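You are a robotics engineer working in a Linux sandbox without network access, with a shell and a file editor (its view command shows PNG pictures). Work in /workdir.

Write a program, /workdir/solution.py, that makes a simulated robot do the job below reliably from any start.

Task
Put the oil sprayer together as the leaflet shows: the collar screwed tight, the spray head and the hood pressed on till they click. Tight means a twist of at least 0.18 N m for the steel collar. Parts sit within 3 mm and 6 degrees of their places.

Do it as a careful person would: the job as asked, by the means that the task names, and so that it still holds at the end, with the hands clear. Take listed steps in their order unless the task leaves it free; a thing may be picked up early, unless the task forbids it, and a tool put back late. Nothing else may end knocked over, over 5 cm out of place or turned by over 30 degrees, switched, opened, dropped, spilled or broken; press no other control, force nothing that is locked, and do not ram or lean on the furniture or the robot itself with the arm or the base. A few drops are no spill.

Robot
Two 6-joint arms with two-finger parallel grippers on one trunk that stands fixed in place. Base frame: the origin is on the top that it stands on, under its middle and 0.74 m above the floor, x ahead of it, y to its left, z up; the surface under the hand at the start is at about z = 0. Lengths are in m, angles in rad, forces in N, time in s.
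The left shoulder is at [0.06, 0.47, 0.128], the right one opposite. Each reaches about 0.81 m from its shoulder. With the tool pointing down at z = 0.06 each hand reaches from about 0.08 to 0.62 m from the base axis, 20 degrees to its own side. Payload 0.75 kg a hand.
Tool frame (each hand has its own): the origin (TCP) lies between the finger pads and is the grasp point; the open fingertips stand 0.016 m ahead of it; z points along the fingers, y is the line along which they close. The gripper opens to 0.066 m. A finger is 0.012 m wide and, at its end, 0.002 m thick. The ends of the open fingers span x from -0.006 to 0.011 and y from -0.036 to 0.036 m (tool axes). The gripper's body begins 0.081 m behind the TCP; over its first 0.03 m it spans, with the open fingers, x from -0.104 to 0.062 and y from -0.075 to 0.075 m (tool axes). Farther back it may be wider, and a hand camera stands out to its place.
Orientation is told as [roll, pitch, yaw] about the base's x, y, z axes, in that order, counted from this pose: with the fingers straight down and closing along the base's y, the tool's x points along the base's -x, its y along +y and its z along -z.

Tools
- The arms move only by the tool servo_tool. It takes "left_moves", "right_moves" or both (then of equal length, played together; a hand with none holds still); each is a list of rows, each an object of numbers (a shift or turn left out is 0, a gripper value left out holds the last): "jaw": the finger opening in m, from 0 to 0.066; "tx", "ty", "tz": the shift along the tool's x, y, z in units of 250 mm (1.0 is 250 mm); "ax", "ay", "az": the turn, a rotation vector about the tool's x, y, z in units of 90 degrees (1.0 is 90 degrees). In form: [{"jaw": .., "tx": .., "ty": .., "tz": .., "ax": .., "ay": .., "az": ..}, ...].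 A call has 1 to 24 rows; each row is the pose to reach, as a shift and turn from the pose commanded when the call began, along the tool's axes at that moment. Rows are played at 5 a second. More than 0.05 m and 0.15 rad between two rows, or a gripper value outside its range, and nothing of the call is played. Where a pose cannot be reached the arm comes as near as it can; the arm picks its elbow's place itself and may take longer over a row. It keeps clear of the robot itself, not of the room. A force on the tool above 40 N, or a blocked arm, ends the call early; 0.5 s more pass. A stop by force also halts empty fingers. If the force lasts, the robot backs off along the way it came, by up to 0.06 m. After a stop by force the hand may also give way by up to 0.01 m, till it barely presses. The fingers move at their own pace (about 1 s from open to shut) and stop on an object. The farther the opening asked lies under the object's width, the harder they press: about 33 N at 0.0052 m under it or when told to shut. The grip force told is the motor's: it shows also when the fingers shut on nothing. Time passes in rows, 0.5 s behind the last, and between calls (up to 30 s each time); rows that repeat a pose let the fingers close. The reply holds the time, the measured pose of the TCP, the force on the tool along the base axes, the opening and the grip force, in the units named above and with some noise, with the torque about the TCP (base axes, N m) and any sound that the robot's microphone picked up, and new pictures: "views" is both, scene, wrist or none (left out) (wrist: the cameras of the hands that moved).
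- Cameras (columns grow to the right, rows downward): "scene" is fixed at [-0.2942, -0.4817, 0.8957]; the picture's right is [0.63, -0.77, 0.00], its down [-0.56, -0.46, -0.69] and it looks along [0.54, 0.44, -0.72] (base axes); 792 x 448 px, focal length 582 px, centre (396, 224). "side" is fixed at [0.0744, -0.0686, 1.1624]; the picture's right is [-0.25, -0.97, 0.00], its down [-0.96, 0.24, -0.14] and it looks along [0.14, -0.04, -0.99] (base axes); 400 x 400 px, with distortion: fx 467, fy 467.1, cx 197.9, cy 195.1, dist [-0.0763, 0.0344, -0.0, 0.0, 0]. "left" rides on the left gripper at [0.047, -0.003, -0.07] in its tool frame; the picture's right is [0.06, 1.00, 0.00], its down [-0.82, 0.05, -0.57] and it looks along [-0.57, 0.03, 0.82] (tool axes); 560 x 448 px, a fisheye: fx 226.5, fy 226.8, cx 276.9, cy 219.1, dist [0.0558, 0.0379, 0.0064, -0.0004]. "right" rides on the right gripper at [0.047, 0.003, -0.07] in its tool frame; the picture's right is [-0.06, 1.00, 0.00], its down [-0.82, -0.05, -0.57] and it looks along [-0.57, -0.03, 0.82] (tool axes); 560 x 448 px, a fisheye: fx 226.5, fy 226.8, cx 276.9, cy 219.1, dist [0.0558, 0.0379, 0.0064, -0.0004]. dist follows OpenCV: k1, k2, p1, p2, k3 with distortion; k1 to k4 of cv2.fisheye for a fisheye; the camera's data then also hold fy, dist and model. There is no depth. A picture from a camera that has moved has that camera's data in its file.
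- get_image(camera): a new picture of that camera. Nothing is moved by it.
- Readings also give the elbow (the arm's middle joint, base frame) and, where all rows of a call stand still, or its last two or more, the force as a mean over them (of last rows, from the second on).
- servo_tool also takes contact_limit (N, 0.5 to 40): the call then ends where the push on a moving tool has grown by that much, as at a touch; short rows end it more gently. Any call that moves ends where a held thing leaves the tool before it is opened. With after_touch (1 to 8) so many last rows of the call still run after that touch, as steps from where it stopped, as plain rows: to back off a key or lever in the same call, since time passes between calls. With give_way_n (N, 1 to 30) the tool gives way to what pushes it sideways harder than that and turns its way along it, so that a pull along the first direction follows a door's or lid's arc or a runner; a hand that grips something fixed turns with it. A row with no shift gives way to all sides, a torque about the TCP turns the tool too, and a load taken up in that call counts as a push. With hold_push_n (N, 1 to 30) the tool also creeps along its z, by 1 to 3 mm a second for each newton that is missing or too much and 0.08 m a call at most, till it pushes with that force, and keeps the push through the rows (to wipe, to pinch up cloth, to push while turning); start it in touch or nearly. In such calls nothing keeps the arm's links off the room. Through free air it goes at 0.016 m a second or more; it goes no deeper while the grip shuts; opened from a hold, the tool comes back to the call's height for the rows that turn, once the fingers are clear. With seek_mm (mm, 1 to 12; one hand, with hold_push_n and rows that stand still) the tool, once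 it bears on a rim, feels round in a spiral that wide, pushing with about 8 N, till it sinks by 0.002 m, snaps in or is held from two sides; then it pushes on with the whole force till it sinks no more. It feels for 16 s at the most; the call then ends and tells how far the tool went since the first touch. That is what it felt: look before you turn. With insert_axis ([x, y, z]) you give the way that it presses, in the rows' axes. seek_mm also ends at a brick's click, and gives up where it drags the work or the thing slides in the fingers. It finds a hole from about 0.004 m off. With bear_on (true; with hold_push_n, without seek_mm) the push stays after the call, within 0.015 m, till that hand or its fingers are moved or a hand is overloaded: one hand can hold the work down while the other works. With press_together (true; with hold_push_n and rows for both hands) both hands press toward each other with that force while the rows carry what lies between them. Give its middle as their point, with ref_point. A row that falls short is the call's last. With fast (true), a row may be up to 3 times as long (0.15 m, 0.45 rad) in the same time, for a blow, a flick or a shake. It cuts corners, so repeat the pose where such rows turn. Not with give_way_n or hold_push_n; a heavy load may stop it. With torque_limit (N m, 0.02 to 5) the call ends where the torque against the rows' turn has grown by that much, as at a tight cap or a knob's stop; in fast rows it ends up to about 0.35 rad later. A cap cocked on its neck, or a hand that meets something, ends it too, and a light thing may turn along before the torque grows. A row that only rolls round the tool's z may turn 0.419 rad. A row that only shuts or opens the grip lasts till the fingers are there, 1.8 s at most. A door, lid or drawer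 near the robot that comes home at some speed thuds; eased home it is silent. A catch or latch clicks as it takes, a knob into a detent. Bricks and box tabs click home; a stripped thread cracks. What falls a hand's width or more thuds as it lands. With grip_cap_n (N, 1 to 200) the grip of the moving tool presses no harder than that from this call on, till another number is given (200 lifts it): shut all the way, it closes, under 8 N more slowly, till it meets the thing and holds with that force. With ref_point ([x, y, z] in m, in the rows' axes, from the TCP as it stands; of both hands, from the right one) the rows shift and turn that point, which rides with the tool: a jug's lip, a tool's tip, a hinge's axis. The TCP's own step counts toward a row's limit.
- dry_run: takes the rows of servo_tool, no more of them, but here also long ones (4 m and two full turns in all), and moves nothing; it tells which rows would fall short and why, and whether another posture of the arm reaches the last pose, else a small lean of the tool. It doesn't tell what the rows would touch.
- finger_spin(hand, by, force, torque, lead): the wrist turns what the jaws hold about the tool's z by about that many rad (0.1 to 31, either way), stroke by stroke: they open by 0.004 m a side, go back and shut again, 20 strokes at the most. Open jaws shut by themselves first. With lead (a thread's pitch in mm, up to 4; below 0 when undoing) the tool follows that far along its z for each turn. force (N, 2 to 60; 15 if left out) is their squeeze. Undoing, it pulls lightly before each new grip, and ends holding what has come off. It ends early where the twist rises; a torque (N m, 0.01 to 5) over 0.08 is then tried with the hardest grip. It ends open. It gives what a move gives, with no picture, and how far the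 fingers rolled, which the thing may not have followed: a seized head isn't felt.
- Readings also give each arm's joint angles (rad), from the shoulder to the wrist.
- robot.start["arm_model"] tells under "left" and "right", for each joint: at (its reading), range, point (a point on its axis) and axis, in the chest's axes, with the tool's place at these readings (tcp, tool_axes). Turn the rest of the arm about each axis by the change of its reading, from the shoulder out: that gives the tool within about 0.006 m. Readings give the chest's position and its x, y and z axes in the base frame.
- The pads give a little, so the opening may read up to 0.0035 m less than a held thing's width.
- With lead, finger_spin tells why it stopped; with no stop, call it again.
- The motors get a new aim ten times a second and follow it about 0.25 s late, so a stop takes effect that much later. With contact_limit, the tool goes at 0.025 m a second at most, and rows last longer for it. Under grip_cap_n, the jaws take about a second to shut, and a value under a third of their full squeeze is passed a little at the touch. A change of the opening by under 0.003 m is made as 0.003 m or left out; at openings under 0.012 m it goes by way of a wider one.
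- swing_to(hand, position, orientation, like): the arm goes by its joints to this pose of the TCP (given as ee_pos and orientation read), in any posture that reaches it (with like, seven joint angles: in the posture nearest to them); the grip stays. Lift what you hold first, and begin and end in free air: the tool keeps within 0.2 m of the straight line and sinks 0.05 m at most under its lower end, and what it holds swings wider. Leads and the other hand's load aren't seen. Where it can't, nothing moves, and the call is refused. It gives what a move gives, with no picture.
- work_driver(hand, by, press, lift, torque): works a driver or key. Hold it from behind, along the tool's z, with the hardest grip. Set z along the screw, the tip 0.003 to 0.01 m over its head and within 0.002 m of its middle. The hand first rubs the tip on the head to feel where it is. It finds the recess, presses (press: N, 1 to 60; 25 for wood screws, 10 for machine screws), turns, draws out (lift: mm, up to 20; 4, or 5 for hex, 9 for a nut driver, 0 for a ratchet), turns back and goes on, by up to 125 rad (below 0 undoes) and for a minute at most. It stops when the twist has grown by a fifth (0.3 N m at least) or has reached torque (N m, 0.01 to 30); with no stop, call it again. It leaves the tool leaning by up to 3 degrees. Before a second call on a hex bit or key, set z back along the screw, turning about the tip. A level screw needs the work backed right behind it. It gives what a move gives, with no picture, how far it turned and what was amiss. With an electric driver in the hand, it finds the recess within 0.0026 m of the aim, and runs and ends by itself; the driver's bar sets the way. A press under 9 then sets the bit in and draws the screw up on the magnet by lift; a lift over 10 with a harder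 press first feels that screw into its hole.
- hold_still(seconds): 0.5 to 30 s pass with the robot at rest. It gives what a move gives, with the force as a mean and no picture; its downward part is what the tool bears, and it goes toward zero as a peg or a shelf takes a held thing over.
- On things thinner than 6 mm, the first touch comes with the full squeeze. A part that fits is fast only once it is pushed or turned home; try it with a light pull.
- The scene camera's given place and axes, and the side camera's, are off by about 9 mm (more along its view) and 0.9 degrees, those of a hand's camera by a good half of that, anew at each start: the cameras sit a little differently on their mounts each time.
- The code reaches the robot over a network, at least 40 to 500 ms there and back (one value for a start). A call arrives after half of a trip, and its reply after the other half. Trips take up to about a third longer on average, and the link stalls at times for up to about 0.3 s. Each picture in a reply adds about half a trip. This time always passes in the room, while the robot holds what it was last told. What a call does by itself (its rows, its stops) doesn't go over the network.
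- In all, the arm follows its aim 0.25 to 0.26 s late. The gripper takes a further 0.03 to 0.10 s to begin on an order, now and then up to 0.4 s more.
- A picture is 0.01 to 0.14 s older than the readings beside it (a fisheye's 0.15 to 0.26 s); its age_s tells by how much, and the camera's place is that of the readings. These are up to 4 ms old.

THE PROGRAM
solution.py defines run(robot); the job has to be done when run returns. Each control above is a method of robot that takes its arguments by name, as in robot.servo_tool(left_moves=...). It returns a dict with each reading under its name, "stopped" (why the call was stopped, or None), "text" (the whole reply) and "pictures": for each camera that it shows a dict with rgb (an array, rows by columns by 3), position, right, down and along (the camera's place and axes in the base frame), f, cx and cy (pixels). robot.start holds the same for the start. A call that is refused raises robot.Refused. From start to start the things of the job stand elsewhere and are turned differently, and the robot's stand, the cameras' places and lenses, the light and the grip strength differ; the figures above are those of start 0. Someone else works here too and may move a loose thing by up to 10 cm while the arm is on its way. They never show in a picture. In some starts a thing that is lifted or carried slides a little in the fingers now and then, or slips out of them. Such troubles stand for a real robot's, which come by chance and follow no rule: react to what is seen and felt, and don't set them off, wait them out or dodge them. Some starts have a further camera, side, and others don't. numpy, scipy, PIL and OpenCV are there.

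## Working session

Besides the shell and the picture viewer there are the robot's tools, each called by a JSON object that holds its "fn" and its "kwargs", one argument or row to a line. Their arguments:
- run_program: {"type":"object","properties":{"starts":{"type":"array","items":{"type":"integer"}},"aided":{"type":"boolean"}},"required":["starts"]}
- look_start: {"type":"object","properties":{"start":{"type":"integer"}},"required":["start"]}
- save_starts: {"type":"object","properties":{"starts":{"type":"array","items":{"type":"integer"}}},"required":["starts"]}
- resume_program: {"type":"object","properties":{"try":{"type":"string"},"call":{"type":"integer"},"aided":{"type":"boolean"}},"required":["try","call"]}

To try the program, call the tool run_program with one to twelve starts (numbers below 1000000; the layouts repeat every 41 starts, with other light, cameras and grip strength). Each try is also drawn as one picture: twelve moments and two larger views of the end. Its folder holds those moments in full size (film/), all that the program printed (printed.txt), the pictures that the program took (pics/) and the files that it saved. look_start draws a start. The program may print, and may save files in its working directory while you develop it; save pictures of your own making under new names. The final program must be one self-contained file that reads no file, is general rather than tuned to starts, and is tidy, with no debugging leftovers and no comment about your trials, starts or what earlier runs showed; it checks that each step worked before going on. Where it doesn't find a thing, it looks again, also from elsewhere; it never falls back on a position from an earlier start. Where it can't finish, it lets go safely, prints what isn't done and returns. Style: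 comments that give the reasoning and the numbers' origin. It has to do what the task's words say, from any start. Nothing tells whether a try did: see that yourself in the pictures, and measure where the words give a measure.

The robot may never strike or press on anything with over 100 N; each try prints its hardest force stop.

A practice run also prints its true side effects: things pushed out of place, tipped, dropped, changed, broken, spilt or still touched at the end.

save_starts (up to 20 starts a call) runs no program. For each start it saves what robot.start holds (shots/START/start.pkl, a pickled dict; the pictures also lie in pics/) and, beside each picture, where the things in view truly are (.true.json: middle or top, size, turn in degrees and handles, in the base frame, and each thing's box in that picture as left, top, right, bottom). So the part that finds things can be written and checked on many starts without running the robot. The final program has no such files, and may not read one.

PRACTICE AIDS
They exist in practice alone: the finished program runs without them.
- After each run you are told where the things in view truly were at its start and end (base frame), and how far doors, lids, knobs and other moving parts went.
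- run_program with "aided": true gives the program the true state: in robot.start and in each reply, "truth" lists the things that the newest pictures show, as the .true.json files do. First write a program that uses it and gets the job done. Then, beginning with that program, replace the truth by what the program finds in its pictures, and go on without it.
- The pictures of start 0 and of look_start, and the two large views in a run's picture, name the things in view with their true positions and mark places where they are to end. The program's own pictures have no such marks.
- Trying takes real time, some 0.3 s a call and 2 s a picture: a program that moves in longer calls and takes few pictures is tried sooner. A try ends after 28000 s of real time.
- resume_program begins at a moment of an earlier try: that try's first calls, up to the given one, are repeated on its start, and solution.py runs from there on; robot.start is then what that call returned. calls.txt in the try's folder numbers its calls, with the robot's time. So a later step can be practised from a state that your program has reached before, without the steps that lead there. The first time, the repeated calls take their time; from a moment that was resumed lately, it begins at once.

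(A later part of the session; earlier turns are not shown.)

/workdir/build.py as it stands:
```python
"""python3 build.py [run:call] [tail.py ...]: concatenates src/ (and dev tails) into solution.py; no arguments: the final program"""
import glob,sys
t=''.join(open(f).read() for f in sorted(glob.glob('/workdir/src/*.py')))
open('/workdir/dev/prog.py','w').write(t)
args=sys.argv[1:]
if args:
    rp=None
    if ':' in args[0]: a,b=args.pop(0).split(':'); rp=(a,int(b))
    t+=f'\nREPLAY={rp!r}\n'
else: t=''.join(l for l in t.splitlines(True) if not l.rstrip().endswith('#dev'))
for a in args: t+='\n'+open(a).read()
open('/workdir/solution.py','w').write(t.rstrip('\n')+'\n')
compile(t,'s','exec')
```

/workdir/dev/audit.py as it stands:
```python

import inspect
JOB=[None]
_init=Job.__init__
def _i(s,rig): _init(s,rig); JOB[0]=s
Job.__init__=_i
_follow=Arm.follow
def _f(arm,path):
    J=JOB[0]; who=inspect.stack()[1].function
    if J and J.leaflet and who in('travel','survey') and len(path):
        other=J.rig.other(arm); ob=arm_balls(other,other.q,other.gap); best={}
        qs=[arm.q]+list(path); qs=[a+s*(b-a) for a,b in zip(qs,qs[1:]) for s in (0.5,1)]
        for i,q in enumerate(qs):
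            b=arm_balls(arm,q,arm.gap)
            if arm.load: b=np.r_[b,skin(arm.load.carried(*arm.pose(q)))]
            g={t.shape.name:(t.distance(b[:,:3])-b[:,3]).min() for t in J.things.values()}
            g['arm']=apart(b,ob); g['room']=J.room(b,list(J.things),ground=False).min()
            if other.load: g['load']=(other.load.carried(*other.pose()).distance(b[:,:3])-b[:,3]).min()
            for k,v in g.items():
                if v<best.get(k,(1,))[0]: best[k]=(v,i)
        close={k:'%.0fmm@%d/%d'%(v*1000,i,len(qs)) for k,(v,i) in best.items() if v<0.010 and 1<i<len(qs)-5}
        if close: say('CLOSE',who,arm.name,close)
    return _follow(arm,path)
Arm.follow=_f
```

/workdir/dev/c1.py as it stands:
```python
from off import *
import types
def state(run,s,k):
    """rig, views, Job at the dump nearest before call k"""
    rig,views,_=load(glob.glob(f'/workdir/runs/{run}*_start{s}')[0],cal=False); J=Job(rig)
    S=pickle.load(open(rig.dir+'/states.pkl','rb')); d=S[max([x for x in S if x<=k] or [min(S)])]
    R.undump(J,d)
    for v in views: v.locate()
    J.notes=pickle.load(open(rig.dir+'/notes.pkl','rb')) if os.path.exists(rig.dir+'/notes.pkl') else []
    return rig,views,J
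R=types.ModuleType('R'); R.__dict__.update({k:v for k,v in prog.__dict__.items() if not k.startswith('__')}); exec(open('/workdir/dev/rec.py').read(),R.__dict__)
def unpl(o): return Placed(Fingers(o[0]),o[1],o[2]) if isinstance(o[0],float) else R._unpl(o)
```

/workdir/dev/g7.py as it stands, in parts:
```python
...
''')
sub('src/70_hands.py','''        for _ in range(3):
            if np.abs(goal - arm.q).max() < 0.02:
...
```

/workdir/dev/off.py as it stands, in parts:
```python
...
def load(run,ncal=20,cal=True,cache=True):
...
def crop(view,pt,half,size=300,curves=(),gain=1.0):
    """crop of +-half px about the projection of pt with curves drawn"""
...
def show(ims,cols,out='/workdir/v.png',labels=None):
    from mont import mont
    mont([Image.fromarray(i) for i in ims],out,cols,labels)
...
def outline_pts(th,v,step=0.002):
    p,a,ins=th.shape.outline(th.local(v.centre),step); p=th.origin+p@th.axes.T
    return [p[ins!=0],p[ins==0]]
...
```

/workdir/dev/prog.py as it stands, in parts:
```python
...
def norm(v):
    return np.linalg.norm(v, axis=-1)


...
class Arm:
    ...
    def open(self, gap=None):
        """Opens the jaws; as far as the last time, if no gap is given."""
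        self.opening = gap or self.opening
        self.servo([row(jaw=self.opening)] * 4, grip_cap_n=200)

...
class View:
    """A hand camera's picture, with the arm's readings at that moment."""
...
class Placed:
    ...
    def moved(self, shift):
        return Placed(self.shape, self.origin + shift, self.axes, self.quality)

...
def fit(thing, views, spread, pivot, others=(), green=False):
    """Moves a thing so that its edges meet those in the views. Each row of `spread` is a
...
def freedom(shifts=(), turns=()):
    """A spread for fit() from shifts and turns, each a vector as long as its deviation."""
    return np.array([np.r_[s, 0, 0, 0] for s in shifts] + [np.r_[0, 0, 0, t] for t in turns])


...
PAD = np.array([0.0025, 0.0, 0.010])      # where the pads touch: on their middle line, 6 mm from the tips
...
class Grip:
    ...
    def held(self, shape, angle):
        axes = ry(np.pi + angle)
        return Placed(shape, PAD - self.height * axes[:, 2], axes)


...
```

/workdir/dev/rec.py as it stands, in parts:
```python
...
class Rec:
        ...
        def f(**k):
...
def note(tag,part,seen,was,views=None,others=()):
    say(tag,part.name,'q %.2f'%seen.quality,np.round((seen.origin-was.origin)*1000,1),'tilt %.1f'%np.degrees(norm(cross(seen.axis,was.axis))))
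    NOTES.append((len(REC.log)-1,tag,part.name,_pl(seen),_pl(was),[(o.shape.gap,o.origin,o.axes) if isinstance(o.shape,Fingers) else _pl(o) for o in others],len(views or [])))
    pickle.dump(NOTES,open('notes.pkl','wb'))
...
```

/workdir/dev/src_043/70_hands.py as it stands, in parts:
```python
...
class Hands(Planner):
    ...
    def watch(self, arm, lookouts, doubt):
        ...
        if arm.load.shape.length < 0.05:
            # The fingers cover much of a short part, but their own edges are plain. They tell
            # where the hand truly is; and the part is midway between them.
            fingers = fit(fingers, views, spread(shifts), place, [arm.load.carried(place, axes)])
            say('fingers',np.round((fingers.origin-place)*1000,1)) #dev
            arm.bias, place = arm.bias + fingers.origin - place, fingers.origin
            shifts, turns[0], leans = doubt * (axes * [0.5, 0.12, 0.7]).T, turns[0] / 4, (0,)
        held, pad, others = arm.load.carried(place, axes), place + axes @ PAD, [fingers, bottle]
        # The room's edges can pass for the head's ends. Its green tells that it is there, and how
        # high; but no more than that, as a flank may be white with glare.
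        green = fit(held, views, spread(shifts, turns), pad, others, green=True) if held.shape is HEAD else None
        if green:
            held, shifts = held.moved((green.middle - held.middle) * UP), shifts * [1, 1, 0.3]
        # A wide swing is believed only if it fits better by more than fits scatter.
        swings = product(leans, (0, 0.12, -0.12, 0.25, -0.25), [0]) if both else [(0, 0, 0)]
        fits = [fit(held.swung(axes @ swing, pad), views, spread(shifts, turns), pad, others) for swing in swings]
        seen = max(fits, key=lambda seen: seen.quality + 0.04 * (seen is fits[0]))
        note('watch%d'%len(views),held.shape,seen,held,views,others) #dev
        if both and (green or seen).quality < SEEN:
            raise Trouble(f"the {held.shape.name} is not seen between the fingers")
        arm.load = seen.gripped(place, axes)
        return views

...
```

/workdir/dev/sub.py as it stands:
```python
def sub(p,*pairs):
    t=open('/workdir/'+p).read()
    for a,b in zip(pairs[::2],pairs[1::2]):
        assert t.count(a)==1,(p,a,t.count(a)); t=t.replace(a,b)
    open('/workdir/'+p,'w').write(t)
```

```bash
cd /workdir/dev; grep -l "press 19 True" ../runs/0[34]*/out.txt; cat > k6.py <<'E'
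from c1 import *
cases=pickle.load(open('heads.pkl','rb')); out=[]
def mk(d):
    v=View.__new__(View); v.__dict__.update(d); return v
for name,vs,seen,was,others in cases:
    vs=[mk(v) for v in vs]; seen,was=unpl(seen),unpl(was); f,b=others=[unpl(o) for o in others]
    axes=f.axes; doubt=0.003; pad=f.origin+axes@PAD
    shifts=doubt*(axes*[0.5,0.12,0.7]).T; turns=[3*doubt*axes[:,0],12*doubt*axes[:,1]]
    g=fit(was,vs,freedom(shifts,turns),pad,others,green=True)
    tiny=freedom(0.0003*np.eye(3))
    q=lambda t,gr:fit(t,vs,tiny,pad,others,green=gr).quality
    d=(g.origin-seen.origin)*1000
    out.append((norm(d[:2]),name,d,q(seen,False),q(seen,True),q(g,False),q(g,True),seen,g,vs,(seen.origin-was.origin)@axes*1000,(g.origin-was.origin)@axes*1000))
out.sort(key=lambda o:-o[0])
for o in out[:24]: print(o[1],o[2].round(1),'plainfit p%.2f g%.2f | greenfit p%.2f g%.2f'%o[3:7],o[10].round(1),o[11].round(1))
print(np.round([o[0] for o in out],1))
ims=[];lab=[]
for o in out[:12]:
    for v in o[9]:
        ims.append(crop(v,o[7].middle,227*0.018/norm(v.centre-o[7].origin),260,[np.concatenate(outline_pts(x,v,0.0015)) for x in o[7:9]],1.3)[::-1,::-1].copy()); lab.append(o[1])
show(ims,6,labels=lab)
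E
time python3 k6.py
```

```text
../runs/031_start140/out.txt
043_197 [-0.2 -3.4 -1.3] plainfit p0.19 g0.17 | greenfit p0.17 g0.18 [-3.   0.  -3.2] [-0.7  0.2 -0.4]
032_147 [-1.4 -1.5 -1.7] plainfit p0.27 g0.22 | greenfit p0.28 g0.26 [ 0.7  0.1 -1.3] [ 2.8 -0.   0.4]
041_180 [-1.2 -1.5  0.4] plainfit p0.22 g0.23 | greenfit p0.19 g0.23 [-1.3 -0.1  0.4] [ 0.6  0.2 -0. ]
037_169 [0.2 1.8 0. ] plainfit p0.24 g0.19 | greenfit p0.25 g0.20 [-0.8  0.2  0.4] [ 1.   0.  -0.3]
032_144 [ 0.9  1.6 -3.5] plainfit p-0.10 g0.02 | greenfit p0.25 g0.22 [-0.6 -0.2 -1.2] [-2.4 -0.1  2.3]
032_141 [ 1.5 -1.1 -1.7] plainfit p0.24 g0.16 | greenfit p0.24 g0.20 [-0.7 -0.1  2.2] [-3.1 -0.3  2.7]
031_135 [ 1.4 -1.2 -1.9] plainfit p0.22 g0.21 | greenfit p0.28 g0.26 [ 1.8 -0.1 -2.4] [-0.3  0.  -0.9]
031_139 [ 0.9  1.5 -1.5] plainfit p0.21 g0.16 | greenfit p0.18 g0.19 [ 0.8 -0.2 -1.7] [-1.  -0.2 -0.2]
041_181 [-1.   1.4  0.1] plainfit p0.21 g0.19 | greenfit p0.19 g0.21 [-1.4 -0.3 -0.2] [ 0.3 -0.  -0. ]
031_136 [0.2 1.6 8.5] plainfit p0.05 g-0.00 | greenfit p0.14 g0.22 [-0.8 -0.1  4.5] [ 0.9  0.1 -3.9]
043_195 [-1.3 -0.7  0. ] plainfit p0.20 g0.17 | greenfit p0.21 g0.20 [-0.1 -0.1 -0. ] [ 1.3 -0.  -0. ]
033_151 [-0.9 -0.9  1.1] plainfit p0.18 g0.14 | greenfit p0.16 g0.21 [ 0.1 -0.2 -0.6] [ 1.4 -0.2 -1.7]
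032_145 [-1.   0.7 -2. ] plainfit p0.12 g0.19 | greenfit p0.17 g0.25 [ 0.4  0.1 -0.8] [ 1.2 -0.2  1.4]
032_142 [ 0.8  0.9 -1.3] plainfit p0.22 g0.20 | greenfit p0.24 g0.23 [ 0.6 -0.  -1. ] [-0.6 -0.2  0.3]
042_188 [-0.9 -0.5  0.3] plainfit p0.25 g0.25 | greenfit p0.25 g0.26 [ 0.  -0.2  0.3] [ 1.1 -0.2  0. ]
031_137 [-0.8 -0.6 -1.6] plainfit p0.08 g0.14 | greenfit p0.16 g0.18 [ 0.7  0.  -0.8] [1.7 0.1 0.9]
043_196 [ 0.8 -0.6  1.2] plainfit p0.24 g0.19 | greenfit p0.15 g0.16 [-0.7  0.   1. ] [-1.5 -0.1 -0.3]
033_153 [0.5 0.7 0.8] plainfit p0.23 g0.12 | greenfit p0.20 g0.14 [ 0.4 -0.1 -2.6] [-0.5  0.1 -3.4]
035_152 [ 0.6 -0.5  0.6] plainfit p0.26 g0.22 | greenfit p0.23 g0.23 [-0.1  0.1  0.5] [ 0.5  0.  -0.2]
036_165 [0.4 0.7 0.2] plainfit p0.19 g0.17 | greenfit p0.18 g0.18 [ 0.1 -0.2  0.2] [-0.6 -0.2  0. ]
041_141 [ 0.6 -0.5  0.3] plainfit p0.24 g0.25 | greenfit p0.18 g0.21 [0.7 0.1 0.8] [ 0.1 -0.   0.1]
042_189 [-0.5 -0.6 -0.1] plainfit p0.27 g0.23 | greenfit p0.24 g0.22 [-0.1 -0.5 -0.1] [ 0.6 -0.2 -0. ]
031_133 [-0.2 -0.7 -1.4] plainfit p0.13 g0.16 | greenfit p0.14 g0.19 [ 0.5  0.4 -0.6] [-0.4 -0.2  0.6]
042_192 [-0.4 -0.5  0.5] plainfit p0.17 g0.20 | greenfit p0.16 g0.21 [-0.3 -0.   0.4] [ 0.4 -0.1 -0.1]
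[3.4 2.1 1.9 1.9 1.8 1.8 1.8 1.8 1.7 1.7 1.4 1.3 1.2 1.2 1.  1.  1.  0.9 0.8 0.8 0.8 0.8 0.7 0.7 0.7 0.6 0.6 0.6 0.6 0.5 0.5 0.5 0.4 0.4 0.4 0.3 0.3 0.3 0.3 0.3 0.3 0.3 0.3 0.3 0.3 0.2 0.2 0.2 0.2
 0.2 0.2 0.2 0.2 0.2 0.2 0.2 0.2 0.2 0.1 0.1 0.1 0.1 0.1 0.1 0.1 0.  0.  0.  0. ]
real	0m6.558s
user	0m6.408s
sys	0m0.461s
```

View /workdir/v.png

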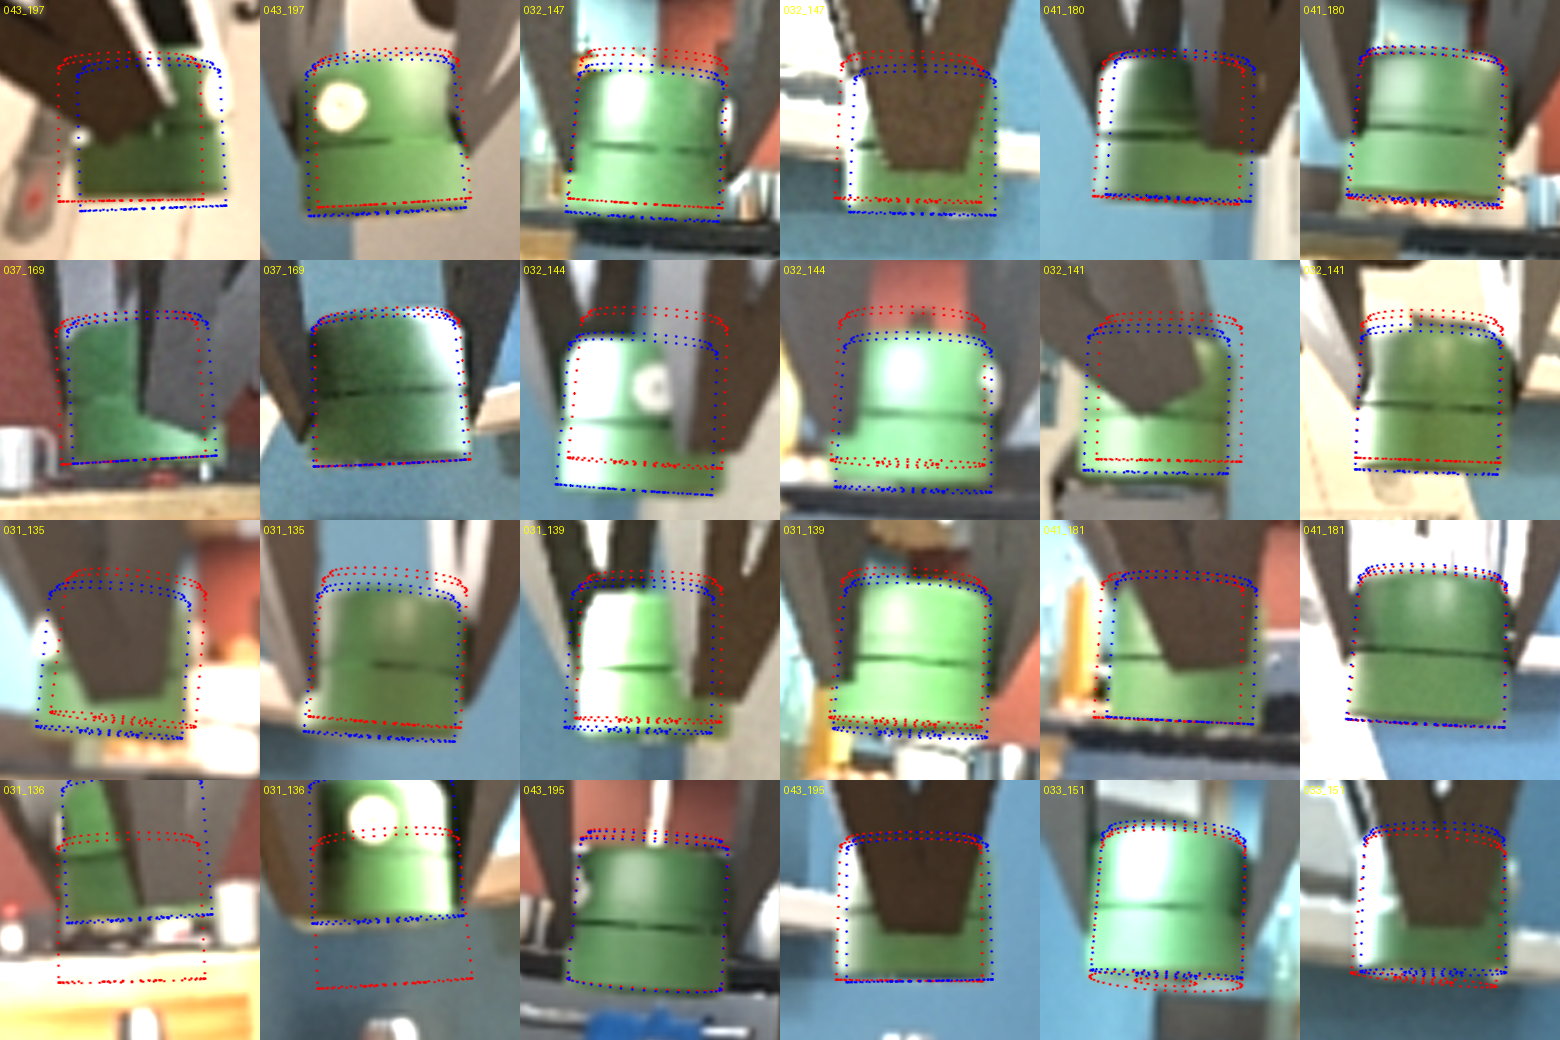

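```bash
cd /workdir/dev; python3 - <<'E'
from sub import sub
sub('src/70_hands.py','''        # The room's edges can pass for the head's ends. Its green tells that it is there, and how
        # high; but no more than that, as a flank may be white with glare.
''','''        # The room's edges can pass for the head's. Its green tells that it is there, and how high;
        # sideways the two fits count alike, as a flank may be white with glare.
''','''        note('watch%d'%len(views),held.shape''','''        if green:
            seen = seen.moved((green.middle - seen.middle) / 2)
        note('watch%d'%len(views),held.shape''')
E
cd ..; rm -rf dev/src_044; cp -r src dev/src_044; python3 build.py dev/rec.py dev/audit.py dev/main.py
```

```text
(no output)
```

{"fn": "run_program", "kwargs": {
  "starts": [199,200,201,202,203,204,205]
}}

```text
start 199: the program ran to its end; ended at 990 s after 376 calls; force stops 0; side effects: none; picture: runs/044_start199/film.png
truly, at the start (base frame, m): glass sprayer bottle middle [0.343, -0.288, 0.068], turned 153.0 degrees; steel filter tube middle [0.339, 0.057, 0.059], turned -161.0 degrees; white spray pump middle [0.341, 0.131, 0.023], turned 169.0 degrees; steel collar middle [0.283, -0.137, 0.027], turned 56.0 degrees; green spray head middle [0.172, -0.146, 0.022], turned -125.0 degrees; pale green hood middle [0.329, 0.001, 0.032], turned -88.0 degrees; oil sprayer leaflet middle [0.541, -0.074, 0.133], turned -90.0 degrees; drying block middle [0.285, 0.143, 0.032], turned -91.0 degrees; small maple board middle [0.282, -0.022, 0.006], turned -91.0 degrees
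truly, at the end (base frame, m): glass sprayer bottle middle [0.208, -0.019, 0.068], turned 138.0 degrees; steel filter tube middle [0.207, -0.02, 0.079], turned -163.0 degrees; white spray pump middle [0.208, -0.019, 0.098], turned -87.0 degrees; steel collar middle [0.208, -0.019, 0.125], turned 30.0 degrees; green spray head middle [0.208, -0.02, 0.157], turned 55.0 degrees; pale green hood middle [0.208, -0.019, 0.152], turned -29.0 degrees; drying block middle [0.285, 0.143, 0.032], turned -91.0 degrees; herb rub tin middle [0.038, 0.715, 0.012], turned -79.0 degrees
Trouble: the collar is not seen at its place.
The oil sprayer is put together.

start 200: the program ran to its end; ended at 1051 s after 407 calls; force stops 0; side effects: none; picture: runs/044_start200/film.png
truly, at the start (base frame, m): glass sprayer bottle middle [0.168, -0.062, 0.068], turned 14.0 degrees; steel filter tube middle [0.297, 0.116, 0.059], turned -41.0 degrees; white spray pump middle [0.225, 0.051, 0.023], turned -78.0 degrees; steel collar middle [0.287, -0.08, 0.027], turned 102.0 degrees; green spray head middle [0.106, 0.044, 0.022], turned 19.0 degrees; pale green hood middle [0.279, -0.198, 0.032], turned 155.0 degrees; oil sprayer leaflet middle [0.469, 0.021, 0.133], turned -90.0 degrees; drying block middle [0.204, 0.144, 0.032], turned -89.0 degrees; small maple board middle [0.207, -0.021, 0.006], turned -89.0 degrees
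truly, at the end (base frame, m): glass sprayer bottle middle [0.201, -0.02, 0.068], turned 45.0 degrees; steel filter tube middle [0.202, -0.02, 0.079], turned -45.0 degrees; white spray pump middle [0.202, -0.021, 0.098], turned -36.0 degrees; steel collar middle [0.201, -0.02, 0.125], turned -162.0 degrees; green spray head middle [0.201, -0.021, 0.157], turned -26.0 degrees; pale green hood middle [0.201, -0.02, 0.152], turned 126.0 degrees; drying block middle [0.206, 0.157, 0.032], turned -90.0 degrees
Trouble: the pump cannot be taken where it is.
Trouble: the pump cannot be taken where it is.
Trouble: the pump cannot be taken where it is.
The oil sprayer is put together.

start 201: the program ran to its end; ended at 651 s after 275 calls; force stops 0; side effects: none; picture: runs/044_start201/film.png
truly, at the start (base frame, m): glass sprayer bottle middle [0.263, 0.082, 0.068], turned -92.0 degrees; steel filter tube middle [0.391, 0.068, 0.059], turned 168.0 degrees; white spray pump middle [0.393, 0.136, 0.023], turned -169.0 degrees; steel collar middle [0.311, -0.005, 0.027], turned 75.0 degrees; green spray head middle [0.185, -0.067, 0.022], turned 100.0 degrees; pale green hood middle [0.384, -0.152, 0.032], turned -143.0 degrees; drying block middle [0.307, 0.246, 0.032], turned -92.0 degrees; small maple board middle [0.303, 0.081, 0.006], turned -92.0 degrees; oil sprayer leaflet middle [0.572, 0.104, 0.133], turned -90.0 degrees
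truly, at the end (base frame, m): glass sprayer bottle middle [0.213, 0.058, 0.068], turned -77.0 degrees; steel filter tube middle [0.214, 0.058, 0.079], turned 133.0 degrees; white spray pump middle [0.214, 0.058, 0.098], turned 24.0 degrees; steel collar middle [0.213, 0.058, 0.125], turned 93.0 degrees; green spray head middle [0.214, 0.058, 0.157], turned 85.0 degrees; pale green hood middle [0.213, 0.058, 0.152], turned -114.0 degrees; drying block middle [0.307, 0.246, 0.032], turned -92.0 degrees; small maple board middle [0.303, 0.081, 0.006], turned -92.0 degrees
The oil sprayer is put together.

start 202: the program ran to its end; ended at 778 s after 326 calls; force stops 0; side effects: none; picture: runs/044_start202/film.png
truly, at the start (base frame, m): glass sprayer bottle middle [0.215, -0.003, 0.068], turned -89.0 degrees; steel filter tube middle [0.374, -0.057, 0.059], turned 24.0 degrees; white spray pump middle [0.337, 0.097, 0.023], turned 68.0 degrees; steel collar middle [0.29, 0.004, 0.027], turned 73.0 degrees; green spray head middle [0.165, -0.079, 0.022], turned -169.0 degrees; pale green hood middle [0.29, -0.185, 0.032], turned -148.0 degrees; drying block middle [0.251, 0.163, 0.032], turned -89.0 degrees; oil sprayer leaflet middle [0.526, 0.013, 0.133], turned -91.0 degrees; small maple board middle [0.255, -0.002, 0.006], turned -89.0 degrees
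truly, at the end (base frame, m): glass sprayer bottle middle [0.218, -0.002, 0.068], turned -89.0 degrees; steel filter tube middle [0.218, -0.001, 0.079], turned 68.0 degrees; white spray pump middle [0.218, -0.001, 0.098], turned -49.0 degrees; steel collar middle [0.218, -0.002, 0.125], turned -10.0 degrees; green spray head middle [0.218, -0.001, 0.157], turned 41.0 degrees; pale green hood middle [0.218, -0.002, 0.152], turned -178.0 degrees; drying block middle [0.251, 0.163, 0.032], turned -89.0 degrees
Trouble: the collar is not seen at its place.
The oil sprayer is put together.

start 203: the program ran to its end; ended at 940 s after 362 calls; force stops 0; side effects: none; picture: runs/044_start203/film.png
truly, at the start (base frame, m): glass sprayer bottle middle [0.288, -0.206, 0.068], turned 55.0 degrees; steel filter tube middle [0.32, 0.196, 0.059], turned 125.0 degrees; white spray pump middle [0.348, 0.038, 0.023], turned -175.0 degrees; steel collar middle [0.24, -0.072, 0.027], turned 88.0 degrees; green spray head middle [0.147, -0.145, 0.022], turned -67.0 degrees; pale green hood middle [0.361, -0.074, 0.032], turned -19.0 degrees; drying block middle [0.247, 0.215, 0.032], turned -89.0 degrees; oil sprayer leaflet middle [0.525, 0.088, 0.133], turned -93.0 degrees
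truly, at the end (base frame, m): glass sprayer bottle middle [0.234, 0.006, 0.068], turned 88.0 degrees; steel filter tube middle [0.235, 0.006, 0.079], turned 58.0 degrees; white spray pump middle [0.235, 0.006, 0.098], turned -48.0 degrees; steel collar middle [0.234, 0.006, 0.125], turned 101.0 degrees; green spray head middle [0.235, 0.006, 0.157], turned -95.0 degrees; pale green hood middle [0.234, 0.006, 0.152], turned 10.0 degrees; drying block middle [0.247, 0.215, 0.032], turned -89.0 degrees; small maple board middle [0.249, 0.05, 0.006], turned -89.0 degrees
Trouble: there is no free way for the left arm.
The oil sprayer is put together.

start 204: the program ran to its end; ended at 678 s after 285 calls; force stops 0; side effects: none; picture: runs/044_start204/film.png
truly, at the start (base frame, m): glass sprayer bottle middle [0.323, -0.247, 0.068], turned 94.0 degrees; steel filter tube middle [0.41, -0.186, 0.059], turned 156.0 degrees; white spray pump middle [0.362, 0.203, 0.023], turned -180.0 degrees; steel collar middle [0.404, 0.042, 0.027], turned 161.0 degrees; green spray head middle [0.23, 0.073, 0.022], turned -153.0 degrees; pale green hood middle [0.321, -0.114, 0.032], turned -152.0 degrees; drying block middle [0.299, 0.16, 0.032], turned -89.0 degrees; small maple board middle [0.303, -0.005, 0.006], turned -89.0 degrees; oil sprayer leaflet middle [0.567, 0.042, 0.133], turned -89.0 degrees
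truly, at the end (base frame, m): glass sprayer bottle middle [0.207, -0.021, 0.068], turned 94.0 degrees; steel filter tube middle [0.207, -0.021, 0.079], turned 124.0 degrees; white spray pump middle [0.207, -0.022, 0.098], turned -58.0 degrees; steel collar middle [0.207, -0.021, 0.125], turned 148.0 degrees; green spray head middle [0.207, -0.022, 0.157], turned -153.0 degrees; pale green hood middle [0.207, -0.021, 0.152], turned -123.0 degrees; drying block middle [0.299, 0.16, 0.032], turned -89.0 degrees
The oil sprayer is put together.

start 205: the program ran to its end; ended at 797 s after 304 calls; force stops 0; side effects: none; picture: runs/044_start205/film.png
truly, at the start (base frame, m): glass sprayer bottle middle [0.216, -0.158, 0.068], turned 66.0 degrees; steel filter tube middle [0.287, 0.172, 0.059], turned 145.0 degrees; white spray pump middle [0.287, -0.007, 0.023], turned 102.0 degrees; steel collar middle [0.342, 0.096, 0.027], turned 8.0 degrees; green spray head middle [0.154, -0.223, 0.022], turned 167.0 degrees; pale green hood middle [0.3, -0.129, 0.032], turned 102.0 degrees; oil sprayer leaflet middle [0.507, -0.062, 0.133], turned -90.0 degrees; small maple board middle [0.246, -0.035, 0.006], turned -89.0 degrees
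truly, at the end (base frame, m): glass sprayer bottle middle [0.202, 0.012, 0.068], turned 95.0 degrees; steel filter tube middle [0.202, 0.012, 0.079], turned 83.0 degrees; white spray pump middle [0.202, 0.012, 0.098], turned 150.0 degrees; steel collar middle [0.202, 0.012, 0.125], turned 103.0 degrees; green spray head middle [0.202, 0.012, 0.157], turned 152.0 degrees; pale green hood middle [0.202, 0.012, 0.152], turned -3.0 degrees; drying block middle [0.243, 0.13, 0.032], turned -89.0 degrees
The oil sprayer is put together.
```

```bash
cd /workdir; python3 build.py; grep -H -E "CLOSE|TROUBLE|mouth pump|thud" runs/044_*/out.txt | cut -c6-150; python3 dev/sum.py 044
```

```text
044_start199/out.txt:[167] mouth pump []
044_start199/out.txt:[172] mouth pump [0.12]
044_start199/out.txt:[177] TROUBLE the collar is not seen at its place
044_start200/out.txt:[96] TROUBLE the pump cannot be taken where it is
044_start200/out.txt:[142] mouth pump [1.75 1.46 1.62 1.72 1.88 1.53 1.83 1.61 1.43 1.67 1.37]
044_start200/out.txt:[142] TROUBLE the pump cannot be taken where it is
044_start200/out.txt:[182] mouth pump [1.66 1.27 1.27 1.17 1.28 1.56 1.3  1.48]
044_start200/out.txt:[182] TROUBLE the pump cannot be taken where it is
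044_start200/out.txt:[222] mouth pump [1.54 1.37 1.58 1.76 1.49 1.37 1.43 1.27]
044_start200/out.txt:[263] mouth pump [-0.24]
044_start201/out.txt:[135] mouth pump []
044_start201/out.txt:[139] mouth pump [-0.04]
044_start202/out.txt:[120] mouth pump [-0.21]
044_start202/out.txt:[125] TROUBLE the collar is not seen at its place
044_start203/out.txt:[135] mouth pump []
044_start203/out.txt:[139] mouth pump [-0.16]
044_start203/out.txt:[246] TROUBLE there is no free way for the left arm
044_start204/out.txt:[132] mouth pump [-0.24]
044_start205/out.txt:[142] mouth pump []
044_start205/out.txt:[146] mouth pump [-0.19]
start199 min sight [0.08, 0.12, 0.13] over ['0.19'] 
   filter: w0.24/0.2 L-0 sf off1.6 L-3(24N) L+0(21N) L+5(16N) w0.19/0.5 L+0(18N) sf off0.6 sf L+2 L-1 L+3(18N) L-0 L-4 L+0 
   pump: w0.25/1.1 L-1 off0.3 L-2 L+1 L+0 L-1 sf L+0 L+2 L-1 
   collar: 
   ![177] TROUBLE the collar is not seen at its place 
   collar: w0.15/0.1 neck0.17[-0.5,-0.6,0.,] L-2 off0.4 L-1 L+0 L-0(15N) L-0 stop@12.63 t0.14 t0.31 t0.28 t0.35 t0.46 
   spray: w0.24/2.0 L+1 off0.9 L+0 P12T@135.6 
   hood: w0.26/1.6 L-1 off0.7 sf L-2(17N) L+1 sf L-2 P12T@120.2
start200 min sight [0.07, 0.12, 0.13] over ['0.17'] 
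   filter: w0.25/0.6 L-1 off0.6 L-3 L+2 L+0 L+2 L+0 L-3(18N) 
   ![96] TROUBLE the pump cannot be taken where it is 
   ![142] TROUBLE the pump cannot be taken where it is 
   ![182] TROUBLE the pump cannot be taken where it is 
   pump: sf w0.27/1.1 off0.4 L+0 L+1 L+0 L+0 L-1 L+0 L+1 
   collar: w0.19/2.4 neck0.12[-0.,-0.4,0.,] L-2 off0.3 sf L-2 L+0(17N) L-0 L+0 stop@12.81 t-0.01 t0.28 t0.31 t0.35 t0.39 t0.42 t0.49 
   spray: w0.26/0.1 L-1 off0.7 L+1 P12T@135.5 
   hood: w0.36/0.5 L-2 off0.5 L+0 L-0 L+1 P12T@120.5
start201 min sight [0.08, 0.08, 0.13] over ['0.17'] 
   filter: w0.25/0.0 L+1 off0.3 L-1 L-0 L+1 L+0 L-0 L+0 
   pump: w0.25/0.3 L+0 off0.6 L-0 L+0 L-0 L-2 L+1 L-1 L+0 
   collar: w0.21/3.3 neck0.12[-0.,0.,0.] L-2 off0.5 L+2 L+2 L-0 L-1 L+1 stop@12.63 t0.22 t0.32 t0.4 t0.45 t0.44 t0.43 t0.54 
   spray: w0.16/2.5 L-1 off0.6 L+2 L+2 P12T@135.9 
   hood: w0.19/1.9 L-1 off1.0 L+2 L-2 L+4 L-2 P12T@120.5
start202 min sight [0.08, 0.12, 0.12] over ['0.12'] 
   filter: w0.25/0.3 L+0 off0.6 L-2 L+2 L-0 L+0 L+1 L-2 
   pump: w0.24/1.6 L-2 off0.7 L-1 L+1 L+0 L+1 L-1 L+1 L+0 
   collar: 
   ![125] TROUBLE the collar is not seen at its place 
   collar: w0.22/2.2 neck0.16[0.3,0.2,-0.,] L-3 off0.4 L-1 L+0 L-1 L-0 stop@12.64 t0.19 t0.25 t0.29 t0.4 t0.4 t0.46 
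   spray: w0.23/0.2 L-5 off0.2 L+0 P12T@135.5 
   hood: w0.27/0.9 L-3 sf off0.4 sf L-3 L-0 L-2 P12T@121.6
start203 min sight [0.07, 0.09, 0.11] over ['0.19'] 
   filter: w0.27/1.1 L-3 off0.5 L+0(15N) L+1 L-3 L+0 L+2 L-0 
   pump: w0.19/4.1 L+0 off0.4 L-1 L-0 L-0(15N) L-1 L+2(15N) L-1 L+0 
   collar: w0.21/2.4 neck0.12[-0.,1.3,0.,] L-4 sf off0.8 L+1 L-1 L-2(18N) L+2 stop@12.65 t0.16 t0.2 t0.25 t0.27 t0.32 t0.33 t0.23 t0.17 t0.18 t0.22 t0.3 t0.35 t0.44 t0.47 
   spray: 
   ![246] TROUBLE there is no free way for the left arm 
   spray: w0.22/0.2 L-3(22N) off0.3 L+3 L+0 P12T@135.5 
   hood: w0.27/0.8 L-3(15N) off0.6 L+2(17N) L+0 L+1(19N) P12T@120.2
start204 min sight [0.08, 0.11, 0.14] over ['0.14'] 
   filter: w0.23/0.6 L-2 off0.7 L-1 L+1 L+0(17N) L+2 L-0 L-0 
   pump: sf w0.30/0.2 L-3 off0.4 L-0(17N) L+0(19N) L-1(17N) L+0 L+2(15N) L-1(15N) L-0 
   collar: w0.20/0.5 neck0.17[0.,0.3,0.,] L-1 off0.4 L-2 L-2 L+1(17N) L+1 stop@12.63 t0.1 t0.18 t0.22 t0.36 t0.43 t0.45 t0.43 t0.41 t0.41 t0.35 t0.31 t0.26 t0.11 t0.24 t0.42 t0.51 
   spray: w0.18/0.6 L-1(20N) off0.6 L+1(17N) P12T@136.2 
   hood: w0.30/0.3 L-3 off1.2 sf L+2 L-1 L+1 P12T@120.5
start205 min sight [0.06, 0.15, 0.15] over ['0.15'] 
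   filter: w0.28/1.5 L+1 off1.0 L-2 L+1 L-0 L+0 L+1 L+0 
   pump: w0.22/0.6 L-0 off0.2 L-0 L+0 L-1 L-1 L+2 L+0 L-1 
   collar: w0.18/1.3 neck0.20[-0.6,-0.4,0.,] L+0 off0.7 L-1(17N) L-0 sf L-2 L-0 stop@12.67 t0.11 t0.27 t0.23 t0.14 t0.09 t0.21 t0.23 t0.33 t0.34 t0.41 t0.44 t0.45 t0.48 
   spray: w0.25/0.1 sf off0.7 sf L+0(14N) P12T@136.1 
   hood: w0.22/1.0 L-3 off0.5 L-1 L-0 L+2(15N) P12T@120.5
```

```bash
cd /workdir; wc -l solution.py src/*; cat runs/044_start200/out.txt | head -120
```

```text
  1900 solution.py
    83 src/00_head.py
   261 src/10_arm.py
   144 src/20_view.py
   225 src/30_shapes.py
    97 src/35_fit.py
    80 src/40_search.py
   149 src/50_bench.py
   306 src/60_plan.py
   298 src/70_hands.py
   287 src/80_job.py
  3830 total
[48] search hood merit 0.571 ('standing', array([ 0.2816, -0.1968,  0.0322]), 0.52, dict_values([]))
[48] search spray head merit 0.311 ('standing', array([0.1067, 0.0445, 0.0222]), 0.29, dict_values([]))
[48] search filter tube merit 0.542 ('standing', array([0.298 , 0.1162, 0.0601]), 0.45, dict_values([]))
[48] search bottle merit 0.020 ('standing', array([ 0.1694, -0.061 ,  0.0684]), 0.08, dict_values([0.0]))
[48] search pump merit 0.346 ('lying', array([0.2274, 0.0516, 0.025 ]), 0.46, dict_values([]))
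[48] search collar merit 0.151 ('standing', array([ 0.2895, -0.0788,  0.0269]), 0.21, dict_values([]))
[48] bottle [(np.float64(19.0), None), (np.float64(18.9), array([0.2606, 0.0024])), (np.float64(18.8), array([ 0.2018, -0.0182])), (np.float64(19.5), array([ 0.1636, -0.0279])), (np.float64(19.5), array([0.3002, 0.0007]))]
[48] move bottle cost 0.7 right 0.1035 [ 0.  0. -1.] to [ 0.2018 -0.0182  0.1255]
[51] down bottle q 0.21 [ 0.4 -0.   1.3] tilt 0.0
[53] down bottle q 0.22 [-0.  -0.1  0.7] tilt 0.0
[55] gripped right p [171.6 -59.8 129. ] gap 33.6
[62] set bottle q 0.19 [-0.4 -1.   1.2] tilt 0.0
[62] mount filter tube cost 1.6 left 0.087 [-0.1736  0.     -0.9848]
[67] down filter tube q 0.43 [0.4 0.1 1. ] tilt 0.0
[69] down filter tube q 0.40 [-0.1  0.  -0.3] tilt 0.0
[73] gripped left p [298.7 116.2 110.3] gap 30.4
[76] over bottle q 0.17 [ 0.2 -1.1 -0. ] tilt 0.0
[76] lookouts 0.8 2.4 cost 6.6 5.3
[79] sight bottle q 0.17 [-3.3 -0.6  1.2] tilt 0.6
[83] sight bottle q 0.16 [-0.8  0.8  2.5] tilt 0.4
[83] watch2 filter tube q 0.25 [ 0.7  0.4 -1. ] tilt 0.6
[84] lower 0.117 [  0.2   0.5 116.2] [-0.7  5.5 -5.6]
[84] poised [  0.2   0.5 116.2]
[85] sight bottle q 0.14 [-0.9  0.6  2.5] tilt 0.3
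[85] watch1 filter tube q 0.18 [ 0. -0.  0.] tilt 0.0
[85] off 0.6
[85] poised [  0.2   0.5 116.3]
[86] lower 0.104 [  0.4  -0.5 101.2] [-0.1  1.5 -4.4]
[87] lower 0.085 [-0.  -0.5 87.2] [-0.3  5.6 -7.2]
[88] lower 0.071 [-0.4 -0.3 71.1] [ 0.2  1.5 -3.9]
[89] lower 0.055 [ 0.6  0.3 56.5] [ 0.6  0.8 -1.2]
[90] lower 0.040 [-0.5  0.2 40.4] [ 1.  -3.7  0.3]
[91] lower 0.035 [ 0.4 -0.5 32.1] [  4.8 -17.1   4. ]
[94] sight bottle q 0.12 [-0.9  0.9  2.1] tilt 0.3
[95] sight bottle q 0.16 [-0.6  1.9  2.2] tilt 0.4
[96] mouth filter tube [1.26]
[96] TROUBLE the pump cannot be taken where it is
[142] search hood merit 0.564 ('standing', array([ 0.2816, -0.197 ,  0.0322]), 0.51, dict_values([]))
[142] search spray head merit 0.381 ('standing', array([0.1067, 0.0443, 0.022 ]), 0.32, dict_values([]))
[142] search bottle merit 0.121 ('standing', array([ 0.1998, -0.0205,  0.0698]), 0.2, dict_values([0.0, 0.02]))
[142] search pump merit 0.309 ('lying', array([0.2277, 0.0518, 0.0251]), 0.45, dict_values([]))
[142] search collar merit 0.137 ('standing', array([ 0.2893, -0.0787,  0.0271]), 0.2, dict_values([]))
[142] mouth pump [1.75 1.46 1.62 1.72 1.88 1.53 1.83 1.61 1.43 1.67 1.37]
[142] bottle [(np.float64(16.4), None), (np.float64(20.2), array([ 0.2613, -0.0022])), (np.float64(20.1), array([ 0.2013, -0.0222])), (np.float64(20.7), array([ 0.1618, -0.0318])), (np.float64(20.8), array([0.3002, 0.0007]))]
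[142] TROUBLE the pump cannot be taken where it is
[182] search hood merit 0.583 ('standing', array([ 0.2816, -0.1968,  0.032 ]), 0.53, dict_values([]))
[182] search spray head merit 0.360 ('standing', array([0.1067, 0.0444, 0.0221]), 0.31, dict_values([]))
[182] search bottle merit 0.084 ('standing', array([ 0.1992, -0.0204,  0.0701]), 0.16, dict_values([0.0, 0.02]))
[182] search pump merit 0.266 ('lying', array([0.2276, 0.0518, 0.0256]), 0.41, dict_values([]))
[182] search collar merit 0.139 ('standing', array([ 0.2896, -0.0783,  0.0268]), 0.2, dict_values([]))
[182] mouth pump [1.66 1.27 1.27 1.17 1.28 1.56 1.3  1.48]
[182] bottle [(np.float64(16.4), None), (np.float64(20.2), array([ 0.2613, -0.0022])), (np.float64(20.1), array([ 0.2013, -0.0222])), (np.float64(20.7), array([ 0.1618, -0.0318])), (np.float64(20.9), array([0.3002, 0.0007]))]
[182] TROUBLE the pump cannot be taken where it is
[222] search hood merit 0.565 ('standing', array([ 0.2814, -0.1973,  0.0324]), 0.51, dict_values([]))
[222] search spray head merit 0.352 ('standing', array([0.1067, 0.0443, 0.0219]), 0.31, dict_values([]))
[222] search bottle merit 0.087 ('standing', array([ 0.1993, -0.0208,  0.07  ]), 0.17, dict_values([0.0, 0.02]))
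[222] search pump merit 0.288 ('lying', array([0.2273, 0.0514, 0.025 ]), 0.43, dict_values([]))
[222] search collar merit 0.127 ('standing', array([ 0.2891, -0.0787,  0.0275]), 0.19, dict_values([]))
[222] mouth pump [1.54 1.37 1.58 1.76 1.49 1.37 1.43 1.27]
[222] bottle [(np.float64(16.4), None), (np.float64(20.3), array([ 0.2613, -0.0022])), (np.float64(20.1), array([ 0.2013, -0.0322])), (np.float64(20.7), array([ 0.1618, -0.0318])), (np.float64(20.8), array([0.3002, 0.0007]))]
[222] mount pump cost 20.7 left 0.099 [ 0.866  0.    -0.5  ]
[226] down pump q 0.32 [ 1.   0.5 -2.4] tilt 0.5
[228] down pump q 0.31 [ 0.6  0.1 -0.7] tilt 0.1
[234] settle failed [-0.9692 -0.0897  0.634   1.206  12.7011 -1.8097]
[235] gripped left p [187.7  47.6  37.9] gap 14.4
[238] lookouts 0.8 2.0 cost 5.3 6.1
[241] sight bottle q 0.23 [-1.7  0.7  0.7] tilt 0.3
[245] sight bottle q 0.15 [-0.2  1.1  1.2] tilt 0.2
[245] watch2 pump q 0.27 [ 1.5 -0.1 -0.3] tilt 1.1
[248] poised [ -0.4  -0.1 117.8]
[249] sight bottle q 0.15 [-0.2  1.1  1.1] tilt 0.2
[249] watch1 pump q 0.24 [-0.1  0.1  0.3] tilt 0.0
[249] off 0.4
[249] poised [ -0.4  -0.  118.3]
[250] lower 0.106 [  0.6  -0.7 106. ] [ 3.7 -6.1  0.4]
[251] lower 0.090 [-0.9 -0.5 91. ] [ 7.4 -8.4  1.9]
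[252] lower 0.075 [-0.3  0.4 75. ] [-2.2  2.1 -2.6]
[253] lower 0.069 [ 0.1  1.1 69.3] [ 0.5  0.1 -1.2]
[255] poised [-0.   0.4 67.3]
[256] lower 0.056 [ 0.2 -0.1 55.3] [ 1.2 -0.3 -2.2]
[257] lower 0.039 [ 0.7 -0.5 39.1] [ 2.6 -2.7 -1. ]
[258] lower 0.028 [-0.2 -0.1 29. ] [-0.4  0.6 -2. ]
[261] sight bottle q 0.15 [-0.2  1.7  1. ] tilt 0.2
[262] sight bottle q 0.16 [-0.3  1.6  2.2] tilt 0.1
[263] mouth pump [-0.24]
[263] mount collar cost 1.6 right 0.0135 [ 0.1736  0.     -0.9848]
[268] down collar q 0.29 [ 0.6 -0.7 -0.6] tilt 0.0
[270] down collar q 0.30 [-0.1  0.4  0. ] tilt 0.0
[272] gripped right p [291.5 -82.3  35.7] gap 42.0
[275] lookouts 4.6 5.4 cost 8.0 7.5
[278] sight bottle q 0.14 [ 0.1 -1.9  0.9] tilt 0.2
[282] sight bottle q 0.18 [-2.1  2.5  1.1] tilt 0.2
[282] fingers [ 0.  -0.8 -2.3]
[282] watch2 collar q 0.19 [-0.6 -1.1  2. ] tilt 2.4
[282] neck q 0.12 [-0.  -0.4  0. ]
[283] lower 0.149 [ -0.5   0.7 147.2] [-1.9 -3.1 -3.1]
[285] poised [  0.2   0.5 148.2]
[286] sight bottle q 0.17 [-1.8  2.3  1.2] tilt 0.2
[286] fingers [-0.  -0.   0.6]
[286] watch1 collar q 0.15 [-0.1 -0.1 -1. ] tilt 0.6
[286] off 0.3
[291] settle failed [ -0.0461  -0.3675   0.098  -16.9409   7.3019  -0.335 ]
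[291] poised [  0.    0.3 147.9]
[292] lower 0.136 [  0.4  -1.  133.9] [-2.3 -7.3 -6. ]
[293] lower 0.122 [  0.1   0.9 122.1] [ 5.1 15.8  4.7]
[294] poised [  0.   -0.4 120.6]
[295] lower 0.109 [ -0.1  -0.5 108.8] [-1.2 -3.  -3.2]
[296] lower 0.104 [  0.5   0.  104.1] [1.2 4.  0.1]
[299] sight bottle q 0.07 [ 2.  -0.8  2.6] tilt 0.1
[300] sight bottle q 0.21 [-0.5  2.2  1.3] tilt 0.1
[300] screw cost 3.3 left [ 0.1979 -0.0245  0.0842] [ 0.3619  0.9308 -0.0508]
[307] sight bottle q 0.13 [-2.9  1.5  3. ] tilt 0.3
[309] holds right p [197.2 -25.2  84.6] gap 50.8
[312] down bottle q 0.18 [1.4 0.7 0.5] tilt 0.0
[314] down bottle q 0.18 [0.1 0.1 0.6] tilt 0.0
[319] stroke turned 2.39 twist 0.06 gap 43.2 [200.8224 -20.1109 139.3501] False
[322] stroke turned 4.78 twist 0.05 gap 42.0 [200.8099 -19.7591 138.2227] False
[325] stroke turned 7.17 twist 0.06 gap 43.2 [200.7072 -20.0611 137.922 ] False
[328] stroke turned 9.56 twist 0.07 gap 42.4 [201.5024 -19.4362 136.1122] False
[331] stroke turned 11.95 twist 0.05 gap 42.4 [200.7074 -20.2262 136.321 ] False
```

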